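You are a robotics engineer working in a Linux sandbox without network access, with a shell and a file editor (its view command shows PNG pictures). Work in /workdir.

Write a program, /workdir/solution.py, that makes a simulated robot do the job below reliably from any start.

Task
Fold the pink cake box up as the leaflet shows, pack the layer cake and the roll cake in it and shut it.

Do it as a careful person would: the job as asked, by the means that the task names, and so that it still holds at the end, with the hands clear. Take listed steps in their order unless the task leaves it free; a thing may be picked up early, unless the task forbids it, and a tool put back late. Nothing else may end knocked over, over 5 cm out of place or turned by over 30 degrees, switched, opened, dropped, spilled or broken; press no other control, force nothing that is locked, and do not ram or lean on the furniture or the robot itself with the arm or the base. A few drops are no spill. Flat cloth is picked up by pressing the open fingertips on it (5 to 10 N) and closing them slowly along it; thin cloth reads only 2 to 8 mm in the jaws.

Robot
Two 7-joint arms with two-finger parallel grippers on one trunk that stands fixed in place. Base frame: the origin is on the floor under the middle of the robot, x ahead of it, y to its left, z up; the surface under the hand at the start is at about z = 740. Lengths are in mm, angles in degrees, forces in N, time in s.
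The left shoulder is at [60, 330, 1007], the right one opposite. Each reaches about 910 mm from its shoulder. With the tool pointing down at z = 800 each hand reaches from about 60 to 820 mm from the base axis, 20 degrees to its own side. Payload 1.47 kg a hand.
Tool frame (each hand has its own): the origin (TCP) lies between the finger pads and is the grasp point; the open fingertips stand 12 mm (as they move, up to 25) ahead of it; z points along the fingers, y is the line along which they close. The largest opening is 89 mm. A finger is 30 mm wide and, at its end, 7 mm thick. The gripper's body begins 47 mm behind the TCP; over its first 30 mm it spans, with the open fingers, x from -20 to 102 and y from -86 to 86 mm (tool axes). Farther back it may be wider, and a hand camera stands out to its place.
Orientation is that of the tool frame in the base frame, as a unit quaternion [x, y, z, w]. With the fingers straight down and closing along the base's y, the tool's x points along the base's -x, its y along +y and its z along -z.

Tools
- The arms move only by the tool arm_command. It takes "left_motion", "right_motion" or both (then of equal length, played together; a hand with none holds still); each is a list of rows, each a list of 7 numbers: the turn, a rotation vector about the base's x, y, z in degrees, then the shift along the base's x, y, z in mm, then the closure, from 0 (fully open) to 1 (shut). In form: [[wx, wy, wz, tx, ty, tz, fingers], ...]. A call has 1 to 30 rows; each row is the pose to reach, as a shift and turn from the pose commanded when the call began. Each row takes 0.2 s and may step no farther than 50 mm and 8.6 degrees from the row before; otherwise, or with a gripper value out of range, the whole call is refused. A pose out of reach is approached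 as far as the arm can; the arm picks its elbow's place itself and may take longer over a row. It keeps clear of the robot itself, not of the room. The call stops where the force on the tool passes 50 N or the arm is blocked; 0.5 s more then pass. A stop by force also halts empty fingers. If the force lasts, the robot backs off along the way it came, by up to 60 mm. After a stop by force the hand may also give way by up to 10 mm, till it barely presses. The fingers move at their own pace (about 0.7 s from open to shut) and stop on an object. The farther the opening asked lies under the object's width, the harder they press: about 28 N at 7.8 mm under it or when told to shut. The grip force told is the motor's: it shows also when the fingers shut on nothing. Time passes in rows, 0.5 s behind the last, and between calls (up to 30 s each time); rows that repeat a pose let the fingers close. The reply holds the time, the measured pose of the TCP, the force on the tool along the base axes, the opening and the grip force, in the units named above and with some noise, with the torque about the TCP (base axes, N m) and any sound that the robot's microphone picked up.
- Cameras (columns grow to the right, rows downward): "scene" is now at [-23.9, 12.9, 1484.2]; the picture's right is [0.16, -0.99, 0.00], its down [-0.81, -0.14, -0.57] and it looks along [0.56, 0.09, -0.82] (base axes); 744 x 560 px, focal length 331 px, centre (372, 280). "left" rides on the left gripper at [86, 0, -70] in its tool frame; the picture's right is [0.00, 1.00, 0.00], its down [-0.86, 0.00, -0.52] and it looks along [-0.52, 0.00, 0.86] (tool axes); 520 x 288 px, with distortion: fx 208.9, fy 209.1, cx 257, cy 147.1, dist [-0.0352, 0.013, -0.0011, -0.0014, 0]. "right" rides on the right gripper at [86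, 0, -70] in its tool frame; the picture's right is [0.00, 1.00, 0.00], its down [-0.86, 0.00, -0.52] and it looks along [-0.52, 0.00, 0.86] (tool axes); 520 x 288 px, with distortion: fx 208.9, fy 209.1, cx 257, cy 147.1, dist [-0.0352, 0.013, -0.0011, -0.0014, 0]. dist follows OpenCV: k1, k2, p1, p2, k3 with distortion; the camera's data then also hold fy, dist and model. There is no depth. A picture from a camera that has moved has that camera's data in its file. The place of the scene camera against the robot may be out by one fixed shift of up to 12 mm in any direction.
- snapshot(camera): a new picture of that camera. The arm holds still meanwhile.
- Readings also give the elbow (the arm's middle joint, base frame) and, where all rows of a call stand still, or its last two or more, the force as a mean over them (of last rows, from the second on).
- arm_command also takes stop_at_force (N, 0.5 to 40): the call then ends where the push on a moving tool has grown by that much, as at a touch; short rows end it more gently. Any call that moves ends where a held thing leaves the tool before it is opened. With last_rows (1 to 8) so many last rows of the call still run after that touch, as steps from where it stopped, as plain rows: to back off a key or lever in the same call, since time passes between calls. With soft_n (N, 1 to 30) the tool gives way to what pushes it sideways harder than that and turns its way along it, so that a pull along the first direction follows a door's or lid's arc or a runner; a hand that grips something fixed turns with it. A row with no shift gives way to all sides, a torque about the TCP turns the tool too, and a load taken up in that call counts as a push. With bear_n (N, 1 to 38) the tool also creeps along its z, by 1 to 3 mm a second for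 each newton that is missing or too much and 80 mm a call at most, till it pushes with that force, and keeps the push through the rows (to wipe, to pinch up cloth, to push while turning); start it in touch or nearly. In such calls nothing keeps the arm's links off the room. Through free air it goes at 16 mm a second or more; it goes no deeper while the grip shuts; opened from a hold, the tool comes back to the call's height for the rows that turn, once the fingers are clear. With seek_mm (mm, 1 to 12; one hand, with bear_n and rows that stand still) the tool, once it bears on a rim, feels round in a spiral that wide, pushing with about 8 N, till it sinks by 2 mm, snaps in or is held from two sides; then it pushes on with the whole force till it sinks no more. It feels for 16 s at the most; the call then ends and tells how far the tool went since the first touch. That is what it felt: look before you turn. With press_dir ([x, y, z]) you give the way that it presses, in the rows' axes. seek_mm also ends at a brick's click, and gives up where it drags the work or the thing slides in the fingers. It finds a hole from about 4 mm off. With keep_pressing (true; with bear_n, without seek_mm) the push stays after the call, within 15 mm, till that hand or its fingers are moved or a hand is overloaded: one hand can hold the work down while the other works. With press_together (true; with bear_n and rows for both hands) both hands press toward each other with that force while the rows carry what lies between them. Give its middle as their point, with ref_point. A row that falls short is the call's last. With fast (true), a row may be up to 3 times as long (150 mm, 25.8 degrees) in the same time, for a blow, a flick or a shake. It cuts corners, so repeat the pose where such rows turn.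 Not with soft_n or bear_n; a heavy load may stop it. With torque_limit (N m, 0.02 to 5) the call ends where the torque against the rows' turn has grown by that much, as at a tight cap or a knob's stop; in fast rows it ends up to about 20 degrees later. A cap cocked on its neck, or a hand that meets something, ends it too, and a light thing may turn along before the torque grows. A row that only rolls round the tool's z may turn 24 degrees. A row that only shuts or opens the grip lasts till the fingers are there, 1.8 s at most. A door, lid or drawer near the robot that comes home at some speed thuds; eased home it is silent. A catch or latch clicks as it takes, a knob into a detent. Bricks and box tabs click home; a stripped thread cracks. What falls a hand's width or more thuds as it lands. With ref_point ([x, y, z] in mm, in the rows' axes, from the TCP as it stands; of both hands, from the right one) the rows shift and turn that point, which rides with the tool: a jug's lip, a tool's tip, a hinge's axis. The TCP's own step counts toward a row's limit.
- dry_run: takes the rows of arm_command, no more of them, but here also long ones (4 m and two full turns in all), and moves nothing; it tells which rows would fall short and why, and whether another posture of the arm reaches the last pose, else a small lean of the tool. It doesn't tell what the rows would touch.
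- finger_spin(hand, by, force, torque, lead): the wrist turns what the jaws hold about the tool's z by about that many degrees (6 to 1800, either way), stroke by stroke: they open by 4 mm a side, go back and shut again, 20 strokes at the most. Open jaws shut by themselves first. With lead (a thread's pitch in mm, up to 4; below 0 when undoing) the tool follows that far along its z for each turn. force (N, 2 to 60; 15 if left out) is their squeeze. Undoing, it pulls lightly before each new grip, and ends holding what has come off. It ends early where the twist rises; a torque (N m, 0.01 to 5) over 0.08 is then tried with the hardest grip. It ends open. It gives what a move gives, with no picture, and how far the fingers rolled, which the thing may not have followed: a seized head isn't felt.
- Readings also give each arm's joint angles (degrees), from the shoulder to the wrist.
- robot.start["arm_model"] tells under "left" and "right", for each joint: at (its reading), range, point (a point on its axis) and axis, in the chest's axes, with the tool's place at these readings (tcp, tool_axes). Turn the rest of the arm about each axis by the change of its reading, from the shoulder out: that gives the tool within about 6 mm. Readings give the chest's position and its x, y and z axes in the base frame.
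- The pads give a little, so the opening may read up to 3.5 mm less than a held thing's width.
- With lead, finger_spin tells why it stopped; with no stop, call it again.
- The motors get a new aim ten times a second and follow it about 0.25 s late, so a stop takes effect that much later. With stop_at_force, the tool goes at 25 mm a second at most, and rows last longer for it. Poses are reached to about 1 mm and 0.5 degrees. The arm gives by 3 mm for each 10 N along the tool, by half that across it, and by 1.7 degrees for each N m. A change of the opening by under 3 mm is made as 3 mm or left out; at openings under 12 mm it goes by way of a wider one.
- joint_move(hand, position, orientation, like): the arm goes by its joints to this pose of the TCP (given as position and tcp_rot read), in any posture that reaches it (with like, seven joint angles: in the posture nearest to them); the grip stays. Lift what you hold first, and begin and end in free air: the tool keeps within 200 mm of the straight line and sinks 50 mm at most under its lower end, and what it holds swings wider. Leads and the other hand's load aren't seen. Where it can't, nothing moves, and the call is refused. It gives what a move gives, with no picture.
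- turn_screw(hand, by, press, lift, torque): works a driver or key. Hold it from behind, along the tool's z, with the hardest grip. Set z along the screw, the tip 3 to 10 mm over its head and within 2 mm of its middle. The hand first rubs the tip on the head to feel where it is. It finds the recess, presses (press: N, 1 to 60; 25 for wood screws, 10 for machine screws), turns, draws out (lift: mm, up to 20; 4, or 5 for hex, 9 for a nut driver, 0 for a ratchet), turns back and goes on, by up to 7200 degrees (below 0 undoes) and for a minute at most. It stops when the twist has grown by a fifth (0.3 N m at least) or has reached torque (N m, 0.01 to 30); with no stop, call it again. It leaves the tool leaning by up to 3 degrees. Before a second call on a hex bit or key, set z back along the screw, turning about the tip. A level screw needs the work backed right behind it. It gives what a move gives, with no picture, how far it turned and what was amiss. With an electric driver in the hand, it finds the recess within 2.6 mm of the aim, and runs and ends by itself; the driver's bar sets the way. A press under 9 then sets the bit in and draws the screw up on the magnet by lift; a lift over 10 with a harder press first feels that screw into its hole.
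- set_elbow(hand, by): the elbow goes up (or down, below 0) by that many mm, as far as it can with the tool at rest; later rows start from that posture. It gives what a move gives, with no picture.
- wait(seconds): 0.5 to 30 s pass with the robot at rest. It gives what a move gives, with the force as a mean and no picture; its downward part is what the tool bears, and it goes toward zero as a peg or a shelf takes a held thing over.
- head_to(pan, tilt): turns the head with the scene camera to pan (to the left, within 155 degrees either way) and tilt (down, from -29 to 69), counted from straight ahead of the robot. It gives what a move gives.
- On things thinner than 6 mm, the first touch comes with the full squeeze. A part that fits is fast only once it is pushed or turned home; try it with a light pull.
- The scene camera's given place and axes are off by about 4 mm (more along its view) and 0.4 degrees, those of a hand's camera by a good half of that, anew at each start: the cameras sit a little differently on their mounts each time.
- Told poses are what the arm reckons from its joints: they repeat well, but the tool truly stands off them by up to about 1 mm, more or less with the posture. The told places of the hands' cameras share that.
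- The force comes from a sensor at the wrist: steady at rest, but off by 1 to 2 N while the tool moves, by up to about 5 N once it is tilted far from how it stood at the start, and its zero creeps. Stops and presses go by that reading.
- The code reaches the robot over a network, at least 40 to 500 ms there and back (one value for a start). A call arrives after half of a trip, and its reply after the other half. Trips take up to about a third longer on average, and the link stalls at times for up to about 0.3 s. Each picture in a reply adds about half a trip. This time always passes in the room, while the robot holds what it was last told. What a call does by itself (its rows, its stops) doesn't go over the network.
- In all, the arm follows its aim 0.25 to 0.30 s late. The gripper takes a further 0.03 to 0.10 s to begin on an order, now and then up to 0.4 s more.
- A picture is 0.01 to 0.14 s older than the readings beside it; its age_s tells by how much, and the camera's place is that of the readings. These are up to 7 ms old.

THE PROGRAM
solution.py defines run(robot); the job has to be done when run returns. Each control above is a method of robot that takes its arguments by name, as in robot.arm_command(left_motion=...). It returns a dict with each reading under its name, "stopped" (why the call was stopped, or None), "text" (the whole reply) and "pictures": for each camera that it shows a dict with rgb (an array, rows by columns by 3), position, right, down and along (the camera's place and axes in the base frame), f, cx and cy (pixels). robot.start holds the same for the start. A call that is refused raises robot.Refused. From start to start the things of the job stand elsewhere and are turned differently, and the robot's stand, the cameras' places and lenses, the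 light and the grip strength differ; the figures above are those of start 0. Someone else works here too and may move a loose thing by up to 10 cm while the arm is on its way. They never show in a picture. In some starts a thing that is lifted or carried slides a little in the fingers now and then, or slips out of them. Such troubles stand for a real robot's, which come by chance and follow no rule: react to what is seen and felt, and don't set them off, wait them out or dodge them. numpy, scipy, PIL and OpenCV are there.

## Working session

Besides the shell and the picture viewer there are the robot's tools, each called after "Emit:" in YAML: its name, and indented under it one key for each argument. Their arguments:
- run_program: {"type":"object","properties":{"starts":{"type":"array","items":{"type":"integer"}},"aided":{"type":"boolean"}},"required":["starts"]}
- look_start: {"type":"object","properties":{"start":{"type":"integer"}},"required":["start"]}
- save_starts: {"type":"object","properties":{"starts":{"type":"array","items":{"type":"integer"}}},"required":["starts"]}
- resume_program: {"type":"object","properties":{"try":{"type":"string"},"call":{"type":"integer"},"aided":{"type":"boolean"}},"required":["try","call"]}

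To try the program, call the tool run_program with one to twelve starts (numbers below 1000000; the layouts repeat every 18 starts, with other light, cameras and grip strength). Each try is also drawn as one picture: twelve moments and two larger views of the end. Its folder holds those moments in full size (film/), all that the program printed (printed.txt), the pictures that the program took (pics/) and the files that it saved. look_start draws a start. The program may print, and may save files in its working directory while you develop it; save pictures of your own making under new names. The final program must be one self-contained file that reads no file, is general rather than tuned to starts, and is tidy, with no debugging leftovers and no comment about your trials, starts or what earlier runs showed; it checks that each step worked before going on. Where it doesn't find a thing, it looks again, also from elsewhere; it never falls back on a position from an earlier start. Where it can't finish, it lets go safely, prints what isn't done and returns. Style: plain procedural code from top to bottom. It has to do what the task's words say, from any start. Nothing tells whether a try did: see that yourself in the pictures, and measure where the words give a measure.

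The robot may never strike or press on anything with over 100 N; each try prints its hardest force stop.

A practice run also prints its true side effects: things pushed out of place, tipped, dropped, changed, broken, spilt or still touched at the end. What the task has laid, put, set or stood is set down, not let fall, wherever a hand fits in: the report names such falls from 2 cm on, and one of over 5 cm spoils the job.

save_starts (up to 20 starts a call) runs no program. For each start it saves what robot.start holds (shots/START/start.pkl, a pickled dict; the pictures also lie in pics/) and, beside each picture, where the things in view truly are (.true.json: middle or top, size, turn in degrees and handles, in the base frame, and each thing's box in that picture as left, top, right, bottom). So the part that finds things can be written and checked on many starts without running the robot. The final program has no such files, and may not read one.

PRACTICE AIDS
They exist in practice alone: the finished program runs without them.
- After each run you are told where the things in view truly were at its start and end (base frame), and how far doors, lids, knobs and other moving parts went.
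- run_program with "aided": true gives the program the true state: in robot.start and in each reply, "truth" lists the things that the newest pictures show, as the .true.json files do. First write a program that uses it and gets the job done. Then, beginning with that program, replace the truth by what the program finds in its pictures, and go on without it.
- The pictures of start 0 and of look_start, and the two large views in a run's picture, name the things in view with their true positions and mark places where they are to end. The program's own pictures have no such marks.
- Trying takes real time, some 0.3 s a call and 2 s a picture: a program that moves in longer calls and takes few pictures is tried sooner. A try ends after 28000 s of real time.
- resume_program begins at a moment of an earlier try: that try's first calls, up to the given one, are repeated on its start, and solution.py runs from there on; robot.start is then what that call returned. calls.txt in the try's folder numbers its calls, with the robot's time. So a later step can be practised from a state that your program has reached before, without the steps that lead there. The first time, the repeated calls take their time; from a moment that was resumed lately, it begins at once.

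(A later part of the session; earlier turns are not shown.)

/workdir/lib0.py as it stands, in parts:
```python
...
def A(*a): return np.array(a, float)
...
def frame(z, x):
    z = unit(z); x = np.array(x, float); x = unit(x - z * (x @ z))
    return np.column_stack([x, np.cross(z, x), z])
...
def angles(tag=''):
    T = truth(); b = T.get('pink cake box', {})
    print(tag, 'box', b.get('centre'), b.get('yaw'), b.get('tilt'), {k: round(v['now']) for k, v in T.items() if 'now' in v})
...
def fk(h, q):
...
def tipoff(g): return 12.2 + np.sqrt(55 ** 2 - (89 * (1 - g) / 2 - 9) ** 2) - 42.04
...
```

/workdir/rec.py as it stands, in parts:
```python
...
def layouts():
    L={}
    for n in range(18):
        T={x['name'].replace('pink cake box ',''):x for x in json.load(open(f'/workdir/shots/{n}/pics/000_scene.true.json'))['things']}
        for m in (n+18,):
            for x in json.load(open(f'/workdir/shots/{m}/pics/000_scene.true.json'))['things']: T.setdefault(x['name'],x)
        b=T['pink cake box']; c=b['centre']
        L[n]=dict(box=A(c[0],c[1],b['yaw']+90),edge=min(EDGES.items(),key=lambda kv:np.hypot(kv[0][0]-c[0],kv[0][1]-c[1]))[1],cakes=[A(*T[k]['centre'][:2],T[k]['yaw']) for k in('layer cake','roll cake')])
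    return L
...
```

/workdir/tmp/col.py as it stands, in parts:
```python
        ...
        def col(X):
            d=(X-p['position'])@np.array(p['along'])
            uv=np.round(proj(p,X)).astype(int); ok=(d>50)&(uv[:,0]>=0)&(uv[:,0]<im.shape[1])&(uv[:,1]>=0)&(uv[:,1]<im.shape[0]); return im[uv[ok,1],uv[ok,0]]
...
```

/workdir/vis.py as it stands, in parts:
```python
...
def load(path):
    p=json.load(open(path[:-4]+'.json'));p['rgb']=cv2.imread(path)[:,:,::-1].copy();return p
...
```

```bash
cd /workdir && mkdir -p src && cat > src/a_geom.py <<'EOF'
"""Folds a roll-end cake box from its flat blank, packs two cakes in it and shuts it.

Places on the box are given in its own frame: u toward the lid, v to the left, h up from
the table, with the origin under the middle of its base. A side s is +1 (left) or -1 (right).
"""
import cv2
import numpy as np
from scipy.spatial.transform import Rotation

TABLE = 740.0
HAND = {1: 'left', -1: 'right'}
state = {}


def vec(*numbers):
    return np.array(numbers, float)


def unit(v):
    return np.asarray(v, float) / np.linalg.norm(v)


def rot(axis, degrees):
    return cv2.Rodrigues(unit(axis) * np.radians(degrees))[0]


def turn(degrees):
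    return rot((0, 0, 1), degrees)


def cos_sin(degrees):
    return np.cos(np.radians(degrees)), np.sin(np.radians(degrees))


# ---------------------------------------------------------------- the blank

def both_sides(half):
    return np.vstack([half, half[::-1] * (1, -1)])


def blank_panels():
    """Name: (parent, point on the crease, crease direction, outline in the flat blank)."""
    panels = {
        'base': (None, None, None, both_sides(vec((-63.6, 95.8), (63.6, 95.8)))),
        'front': ('base', (-63.6, 0), (0, 1),
                  both_sides(vec((-63.6, 93.4), (-121.5, 93.4), (-121.5, 10), (-114, 7), (-111.5, 0)))),
        'back': ('base', (63.6, 0), (0, -1), both_sides(vec((63.6, 93.4), (121.5, 93.4)))),
        'lid': ('back', (121.5, 0), (0, -1), both_sides(vec((121.5, 87.5), (245.7, 87.5)))),
        'tuck': ('lid', (245.7, 0), (0, -1), both_sides(vec((245.7, 84), (280, 84), (293, 77), (299, 62)))),
    }
    ear = vec((65, 93.4), (66, 150), (70, 153.5), (104, 153.5), (118, 128), (120.5, 93.4))
    wing = vec((123, 87.5), (129, 105), (143, 119), (160, 130), (176, 137.5), (224, 137.5), (242, 87.5))
    for s, side in HAND.items():
        for name, parent, v, outline in (
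                ('front ear', 'front', 93.4, ear * (-1, 1)),
                ('back ear', 'back', 93.4, ear),
                ('wing', 'lid', 87.5, wing),
                ('outer', 'base', 95.8, vec((-64.5, 95.8), (-64.5, 153.8), (64.5, 153.8), (64.5, 95.8))),
                ('top', side + ' outer', 153.8, vec((-61, 153.8), (-61, 158.6), (61, 158.6), (61, 153.8))),
                ('inner', side + ' top', 158.6, vec((-61, 158.6), (-58.5, 215.5), (58.5, 215.5), (61, 158.6)))):
            panels[side + ' ' + name] = (parent, (0, s * v), (s, 0), outline * (1, s))
    return panels


PANELS = blank_panels()


def panel_frames(folds):
    """Turn and shift of each panel in the box frame, for these fold angles."""
    frames = {'base': (np.eye(3), vec(0, 0, 1))}
    for name, (parent, point, axis, _) in PANELS.items():
        if parent and folds.get(name):
            R0, t0 = frames[parent]
            R, p = rot((*axis, 0), folds[name]), vec(*point, 0)
            frames[name] = (R0 @ R, t0 + R0 @ (p - R @ p))
        elif parent:
            frames[name] = frames[parent]
    return frames


def on_panel(name, folds, u, v):
    """Where a point of the flat blank lies once folded, and the axes of its panel."""
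    R, t = panel_frames(folds)[name]
    return R @ vec(u, v, 0) + t, R


def box_faces(pose, folds):
    """The panels' outlines in the base frame, for a box at pose (x, y, yaw)."""
    B, centre = turn(pose[2]), vec(pose[0], pose[1], TABLE)
    return [PANELS[name][3] @ (B @ R)[:, :2].T + (B @ t + centre) for name, (R, t) in panel_frames(folds).items()]
EOF
cat > src/c_eyes.py <<'EOF'


# ---------------------------------------------------------------- seeing

FINE = 3


def develop(picture):
    """A picture freed of distortion, with how much each pixel looks like card or cake (-1 to 1)."""
    K = vec((picture['f'], 0, picture['cx']), (0, picture.get('fy', picture['f']), picture['cy']), (0, 0, 1))
    rgb = cv2.undistort(picture['rgb'], K, vec(*picture.get('dist', (0, 0, 0, 0, 0))))
    light = np.log(cv2.GaussianBlur(rgb.astype(np.float32), (0, 0), 0.8) + 4)
    red, blue = light[..., 0] - light[..., 1], light[..., 2] - light[..., 1]
    likeness = {
        'card': [(blue + 0.13) / 0.2, (red - 0.13) / 0.13, (0.55 - red + blue) / 0.2, (0.68 - red) / 0.15],
        'layer cake': [(red + blue - 0.78) / 0.25, (blue - 0.04) / 0.1],
        'roll cake': [(-0.02 - red) / 0.12, (-0.25 - blue) / 0.15]}
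    view = {name: np.clip(np.min(tests, axis=0), -1, 1) for name, tests in likeness.items()}
    view.update(K=K, eye=vec(*picture['position']), light=light[..., 1],
                axes=np.column_stack([picture['right'], picture['down'], picture['along']]))
    return view


def project(view, points):
    local = (points - view['eye']) @ view['axes']
    return (local[..., :2] / np.maximum(local[..., 2:], 10)) @ view['K'][:2, :2] + view['K'][:2, 2]


def sample(view, thing, points):
    pixels = project(view, points).astype(np.float32)
    return cv2.remap(view[thing], pixels[..., 0], pixels[..., 1], cv2.INTER_LINEAR, borderValue=0)


def cover_counter(view, thing, faces):
    """A function that sums the likeness under the silhouette of faces near the given ones."""
    pixels = project(view, np.vstack(faces))
    size = view[thing].shape[::-1]
    low = np.clip(pixels.min(0) - 45, 0, np.subtract(size, 2)).astype(int)
    high = np.clip(pixels.max(0) + 45, low + 2, size).astype(int)
    patch = cv2.resize(view[thing][low[1]:high[1], low[0]:high[0]], None, fx=FINE, fy=FINE)
    ends = np.cumsum([len(face) for face in faces])[:-1]

    def cover(faces):
        corners = (project(view, np.vstack(faces)) - low + 0.5) * FINE - 0.5
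        mask = np.zeros(patch.shape, np.uint8)
        for outline in np.split(np.int32(np.round(np.clip(corners, -2e4, 2e4) * 16)), ends):
            cv2.fillPoly(mask, [outline], 1, shift=4)
        count = cv2.countNonZero(mask)
        return cv2.mean(patch, mask)[0] * count / FINE ** 2, count / FINE ** 2
    return cover


def climb(worth, start, steps, halvings=5):
    """Pattern search for the highest worth, along single and paired directions."""
    best, top = vec(*start), worth(vec(*start))
    single = np.diag(vec(*steps))
    paired = [single[i] + s * single[j] for i in range(min(3, len(best))) for j in range(i + 1, len(best)) for s in (1, -1)]
    for scale in 0.5 ** np.arange(halvings + 1):
        for sweep in range(12):
            before = top
            for direction in list(single) + (paired if sweep else []):
                for sign in (scale, -scale):
                    while (value := worth(best + sign * direction)) > top:
                        best, top = best + sign * direction, value
            if sweep and top - before < 0.5:
                break
    return best


def fit(views, thing, shape, start, steps, pull=0):
    """Fits shape(numbers) to the views; also tells how well its silhouette is filled (-1 to 1)."""
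    counters = [cover_counter(view, thing, shape(vec(*start))) for view in views]

    def worth(numbers):
        faces = shape(numbers)
        return sum(cover(faces)[0] for cover in counters) - np.sum(pull * np.abs(numbers - start))
    best = climb(worth, start, steps)
    filled, area = np.sum([cover(shape(best)) for cover in counters], axis=0)
    return best, filled / max(area, 1)


def search_box(view, guess, folds, span, swing):
    """The pose near a guess at which most of the box lies on card colour."""
    spots = np.vstack([(face + weight * (face.mean(0) - face)) for face in box_faces((0, 0, 0), folds)
                       if np.ptp(face, axis=0).prod() or True for weight in (0.15, 0.5)])
    shifts = np.mgrid[-span:span + 1:8, -span:span + 1:8, 0:1].reshape(3, -1).T + vec(guess[0], guess[1], 0)
    found = []
    for yaw in guess[2] + np.arange(-swing, swing + 1, 5):
        worth = sample(view, 'card', shifts[:, None] + spots @ turn(yaw).T).sum(1)
        found.append((worth.max(), *shifts[worth.argmax(), :2], yaw))
    return vec(*max(found)[1:])
EOF
cat > tmp/v1.py <<'EOF'
import pickle,json,time
exec(open('src/a_geom.py').read()); exec(open('src/c_eyes.py').read())
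np.set_printoptions(precision=1,suppress=True)
acc=0; W=0
for n in range(36):
    s=pickle.load(open(f'shots/{n}/start.pkl','rb')); T={x['name']:x for x in json.load(open(f'shots/{n}/pics/000_scene.true.json'))['things']}
    b=T['pink cake box']; tr=vec(*b['centre'][:2],b['yaw']+90)
    t0=time.time(); v=develop(s['pictures']['scene'])
    g=search_box(v,(470,30,0),{},240,60); t1=time.time()
    p,q=fit([v],'card',lambda p:box_faces(p,{}),g,(6,6,2))
    if n<12 or np.abs(p-tr).max()>16: print(n,g-tr,p-tr,round(q,2),round(t1-t0,2),round(time.time()-t1,2))
    U,V=np.meshgrid(np.arange(320,-140,-.5),np.arange(240,-240,-.5),indexing='ij')
    X=np.stack([U,V,0*U+1],-1)@turn(p[2]).T+vec(p[0],p[1],740)
    acc=acc+sample(v,'card',X)
im=cv2.cvtColor(np.uint8(np.clip(acc/36*127+128,0,255)),cv2.COLOR_GRAY2BGR)
for f in box_faces((0,0,0),{}): cv2.polylines(im,[np.int32(np.c_[(240-f[:,1])*2,(320-f[:,0])*2]*16)],True,(0,0,255),1,cv2.LINE_AA,4)
cv2.imwrite('tmp/a.png',im)
EOF
python3 tmp/v1.py
```

```text
0 [12. -2.  0.] [ 9.   1.8 -0.2] 0.97 0.53 0.08
1 [8. 3. 2.] [7.2 7.9 0.2] 0.96 0.52 0.08
2 [ 3. -4.  0.] [  3.8 -10.9   0.6] 0.61 0.47 0.08
3 [-3.  8.  0.] [-4.3  3.3 -0.1] 0.93 0.51 0.06
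4 [12. 10. -2.] [5.6 6.1 0.1] 0.98 0.47 0.08
5 [ 3.  7. -1.] [0.4 2.5 0.2] 0.96 0.51 0.07
6 [3. 4. 1.] [1.5 6.8 0.3] 0.74 0.48 0.08
7 [-15.  -4.   0.] [-18.9  -2.1   0.4] 0.79 0.5 0.08
8 [-10.   4.   1.] [-11.1   6.8   0.5] 0.99 0.51 0.07
9 [-3.  2.  1.] [-5.1  3.5 -0.2] 0.98 0.48 0.07
10 [-13.   8.  -1.] [-12.8   7.6   0.1] 0.95 0.53 0.07
11 [-2. 11. -2.] [-3.9 10.1 -0.1] 0.91 0.47 0.07
```

View /workdir/tmp/a.png

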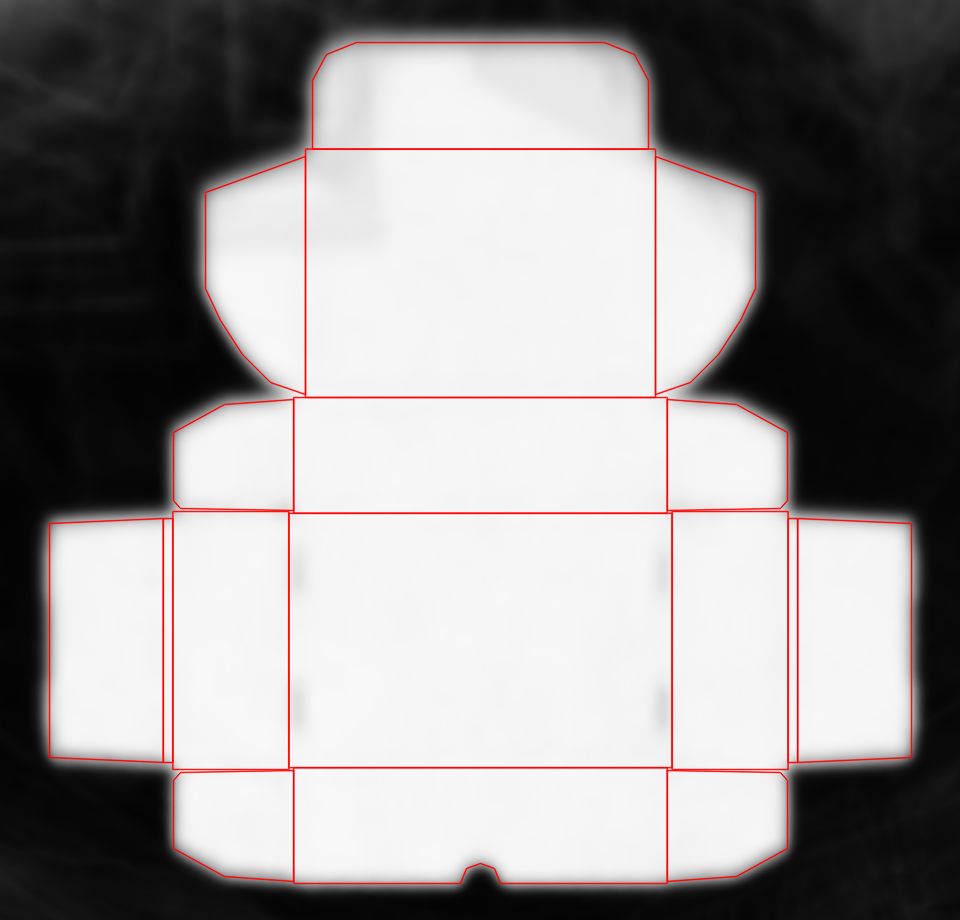

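```bash
cd /workdir
cat > src/b_arm.py <<'EOF'


# ---------------------------------------------------------------- the arms

JOINT_POINTS = vec((0, 0, 0), (0, 0, 0), (0, 0, 293), (52.5, 0, 293), (-25, 0, 635.5), (-25, 0, 635.5), (-101, 0, 732.5))
JOINT_RANGE = vec((-172, -113, -172, 0, -172, -92, -172), (172, 115, 172, 178, 172, 175, 172))


def call(control, **arguments):
    state['reading'] = getattr(state['robot'], control)(**arguments)
    return state['reading']


def reading(s, name):
    return state['reading'][HAND[s] + '_' + name]


def measured(s):
    return vec(*reading(s, 'position')), Rotation.from_quat(reading(s, 'tcp_rot')).as_matrix()


def resync(s):
    state[s] = (*measured(s), state[s][2])


def tip_ahead(opening):
    """How far the fingertips stand ahead of the TCP."""
    return np.sqrt(55 ** 2 - (opening / 2 - 9) ** 2) - 29.84


def down(yaw=0, pitch=0, roll=0):
    """Tool pointing down with its x toward yaw, then pitched and rolled about its own axes."""
    return turn(yaw) @ np.diag((1., -1, -1)) @ rot((0, 1, 0), pitch) @ rot((1, 0, 0), roll)


def lean(yaw, toward_u=0, toward_v=0):
    """Tool pointing down with its x toward yaw, its body leaning by these angles."""
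    slope = np.tan(np.radians((toward_u, toward_v)))
    tilt = np.degrees(np.arctan(np.hypot(*slope)))
    return rot((-slope[1], slope[0], 0), tilt) @ down(yaw) if tilt else down(yaw)


def waypoint(tip, R, opening=0, pose=None):
    """TCP pose that brings the middle of the fingertips to a place in the box frame."""
    x, y, yaw = state['pose'] if pose is None else pose
    R = turn(yaw) @ R
    return vec(x, y, TABLE) + turn(yaw) @ vec(*tip) - R[:, 2] * tip_ahead(opening), R, opening


def rotation_between(first, second):
    return Rotation.from_matrix(second @ first.T).as_rotvec()


def rows_through(paths, mm, deg):
    """Cuts the hands' paths into rows of at most mm and deg, in step with each other."""
    rows, last = [], {s: state[s] for s in paths}
    for goals in zip(*paths.values()):
        goals = dict(zip(paths, goals))
        turns = {s: rotation_between(last[s][1], goals[s][1]) for s in paths}
        count = int(np.ceil(max(max(np.linalg.norm(goals[s][0] - last[s][0]) / mm,
                                    np.degrees(np.linalg.norm(turns[s])) / deg, 0.5) for s in paths) - 1e-6))
        for t in np.arange(1, count + 1) / count:
            rows.append({s: (last[s][0] + t * (goals[s][0] - last[s][0]),
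                             Rotation.from_rotvec(t * turns[s]).as_matrix() @ last[s][1], goals[s][2]) for s in paths})
        last = goals
    return rows


def play(paths, mm=40, deg=8, hold=0, loaded=False, **options):
    """Moves the hands along {side: TCP waypoints}. True if a touch ended the move."""
    rows = rows_through(paths, mm, deg)
    rows += rows[-1:] * hold
    while rows:
        part, rows = rows[:30], rows[30:]
        motions = {HAND[s] + '_motion': [
            [*np.degrees(rotation_between(state[s][1], row[s][1])).tolist(),
             *(row[s][0] - state[s][0]).tolist(), float(1 - row[s][2] / 89)] for row in part] for s in paths}
        stopped = call('arm_command', **motions, **options)['stopped']
        state.update(part[-1])
        if not stopped and all(np.linalg.norm(measured(s)[0] - state[s][0]) < 12 for s in paths):
            continue
        for s in paths:
            resync(s)
        if stopped and 'as much as was asked' in stopped:
            return True
        if loaded or 'left the tool' not in (stopped or ''):
            raise RuntimeError(stopped or 'a hand fell short of its pose')
        # Fingers that slide off a flap also count as a thing leaving the tool: carry on.
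        rest = part[int(re.search(r'row (\d+)', stopped).group(1)) - 1:] + rows
        rows = rows_through({s: [row[s] for row in rest] for s in paths}, mm, deg)
    return False


def path(s, poses, **options):
    """Moves one hand along (fingertips, tool axes[, opening]) poses in the box frame."""
    return play({s: [waypoint(*pose) for pose in poses]}, **options)


def shift(s, offset, opening=None, **options):
    position, R = measured(s)
    return play({s: [(position + offset, R, state[s][2] if opening is None else opening)]}, **options)


def forward(s, angles):
    """The TCP's pose and the joints' points and axes for these joint angles."""
    R, t, points, axes = np.eye(3), vec(60, 330 * s, 1007), [], []
    for i, point in enumerate(JOINT_POINTS):
        axis = vec(0, 1, 0) if i % 2 else vec(0, 0, -s)
        points.append(R @ point + t)
        axes.append(R @ axis)
        step = rot(axis, angles[i])
        t, R = R @ (point - step @ point) + t, R @ step
    return R @ vec(-101, 0, 882.3) + t, R @ np.diag((-1., -1, 1)), np.array(points), np.array(axes)


def posture(s, position, R):
    """Elbow-up joint angles for a pose, as far from the twisting joints' limits as can be."""
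    found = []
    for wrist in (0, 110, -110):
        angles = vec(-s * np.degrees(np.arctan2(position[1] - 330 * s, position[0] - 60)), 10, 0, 110, 0, 60, wrist)
        for n in range(80):
            tcp, axes_now, points, axes = forward(s, angles)
            error = np.r_[(position - tcp) / 300, rotation_between(axes_now, R)]
            J = np.vstack([np.cross(axes, tcp - points).T / 300, axes.T])
            inverse = J.T @ np.linalg.inv(J @ J.T + 1e-3 * np.eye(6))
            relax = -np.radians(angles) * vec(0, 0, 0.2, 0, 0.06, 0, 0.02) * (n < 70)
            step = inverse @ (error - J @ relax) + relax
            angles = np.clip(angles + np.degrees(step / max(1, np.abs(step).max() / 0.4)), *JOINT_RANGE)
        found.append((3e4 * np.linalg.norm(error) + np.abs(angles) @ vec(0, 0, 1, 0, 0.5, 0, 0.3), angles.tolist()))
    return min(found)[1]


def swing(s, goal):
    """Goes through free air by the joints, which also brings the arm into a good posture."""
    position, R, _ = goal
    call('joint_move', hand=HAND[s], position=position.tolist(),
         orientation=Rotation.from_matrix(R).as_quat().tolist(), like=posture(s, position, R))
    resync(s)


def park_pose(s):
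    return (-20, s * 250, 170), down(), 0


def park(*sides):
    play({s: [waypoint(*park_pose(s))] for s in sides})


def press(s, u, v, R, opening, depth):
    """Feels for the card from above and then bears on it by sinking that much deeper."""
    path(s, [((u, v, 14), R, opening)])
    if not path(s, [((u, v, -6), R, opening)], stop_at_force=3):
        raise RuntimeError('nothing was felt under the fingertips')
    shift(s, vec(0, 0, -depth), mm=5)


def retreat():
    """Lets go of whatever the hands hold and takes them out of the way."""
    for s in HAND:
        resync(s)
        try:
            shift(s, vec(0, 0, 0), max(45, min(state[s][2] + 12, 89)), hold=4)
            shift(s, -70 * measured(s)[1][:, 2], mm=20)
            shift(s, vec(0, 0, max(0, TABLE + 270 - measured(s)[0][2])), 0)
        except (RuntimeError, state['robot'].Refused) as trouble:
            print('The', HAND[s], 'hand could not back off freely:', trouble)
    for s in sorted(HAND, key=lambda s: -s * measured(s)[0][1]):
        swing(s, waypoint((0, s * 280, 230), down()))
EOF
sed -i 's/^import cv2$/import re\n\nimport cv2/' src/a_geom.py
python3 - <<'EOF'
import re
g={}; exec(open('/workdir/src/a_geom.py').read()+open('/workdir/src/b_arm.py').read(),g)
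exec(open('/workdir/chk.py').read())
for a in [(20,30,-10),(-90,0,0),(0,55,0)]: print(np.abs(g['down'](*a)-down(*a)).max(), np.abs(g['lean'](*a)-lean(*a)).max())
print(g['tip_ahead'](35),tipoff(1-35/89))
q=[10,20,30,100,20,50,-30]
for s in(1,-1): print(np.abs(g['forward'](s,q)[0]-fk(HAND[s],q)[0]).max(), np.round(g['posture'](s,A(400,100*s,900),down(0))),posture(HAND[s],A(400,100*s,900),down(0))[0].round())
EOF
```

```text
1.1102230246251565e-16 2.220446049250313e-16
1.6081226496766364e-16 1.6081226496766364e-16
1.1102230246251565e-16 1.1102230246251565e-16
24.49921236087251 24.499212360872512
0.0 [ 34.  -6.   0. 136.   0.  51.  34.] [ 34.  -6.   0. 136.   0.  51.  34.]
0.0 [ 34.  -6.   0. 136.   0.  51.  34.] [ 34.  -6.   0. 136.   0.  51.  34.]
```

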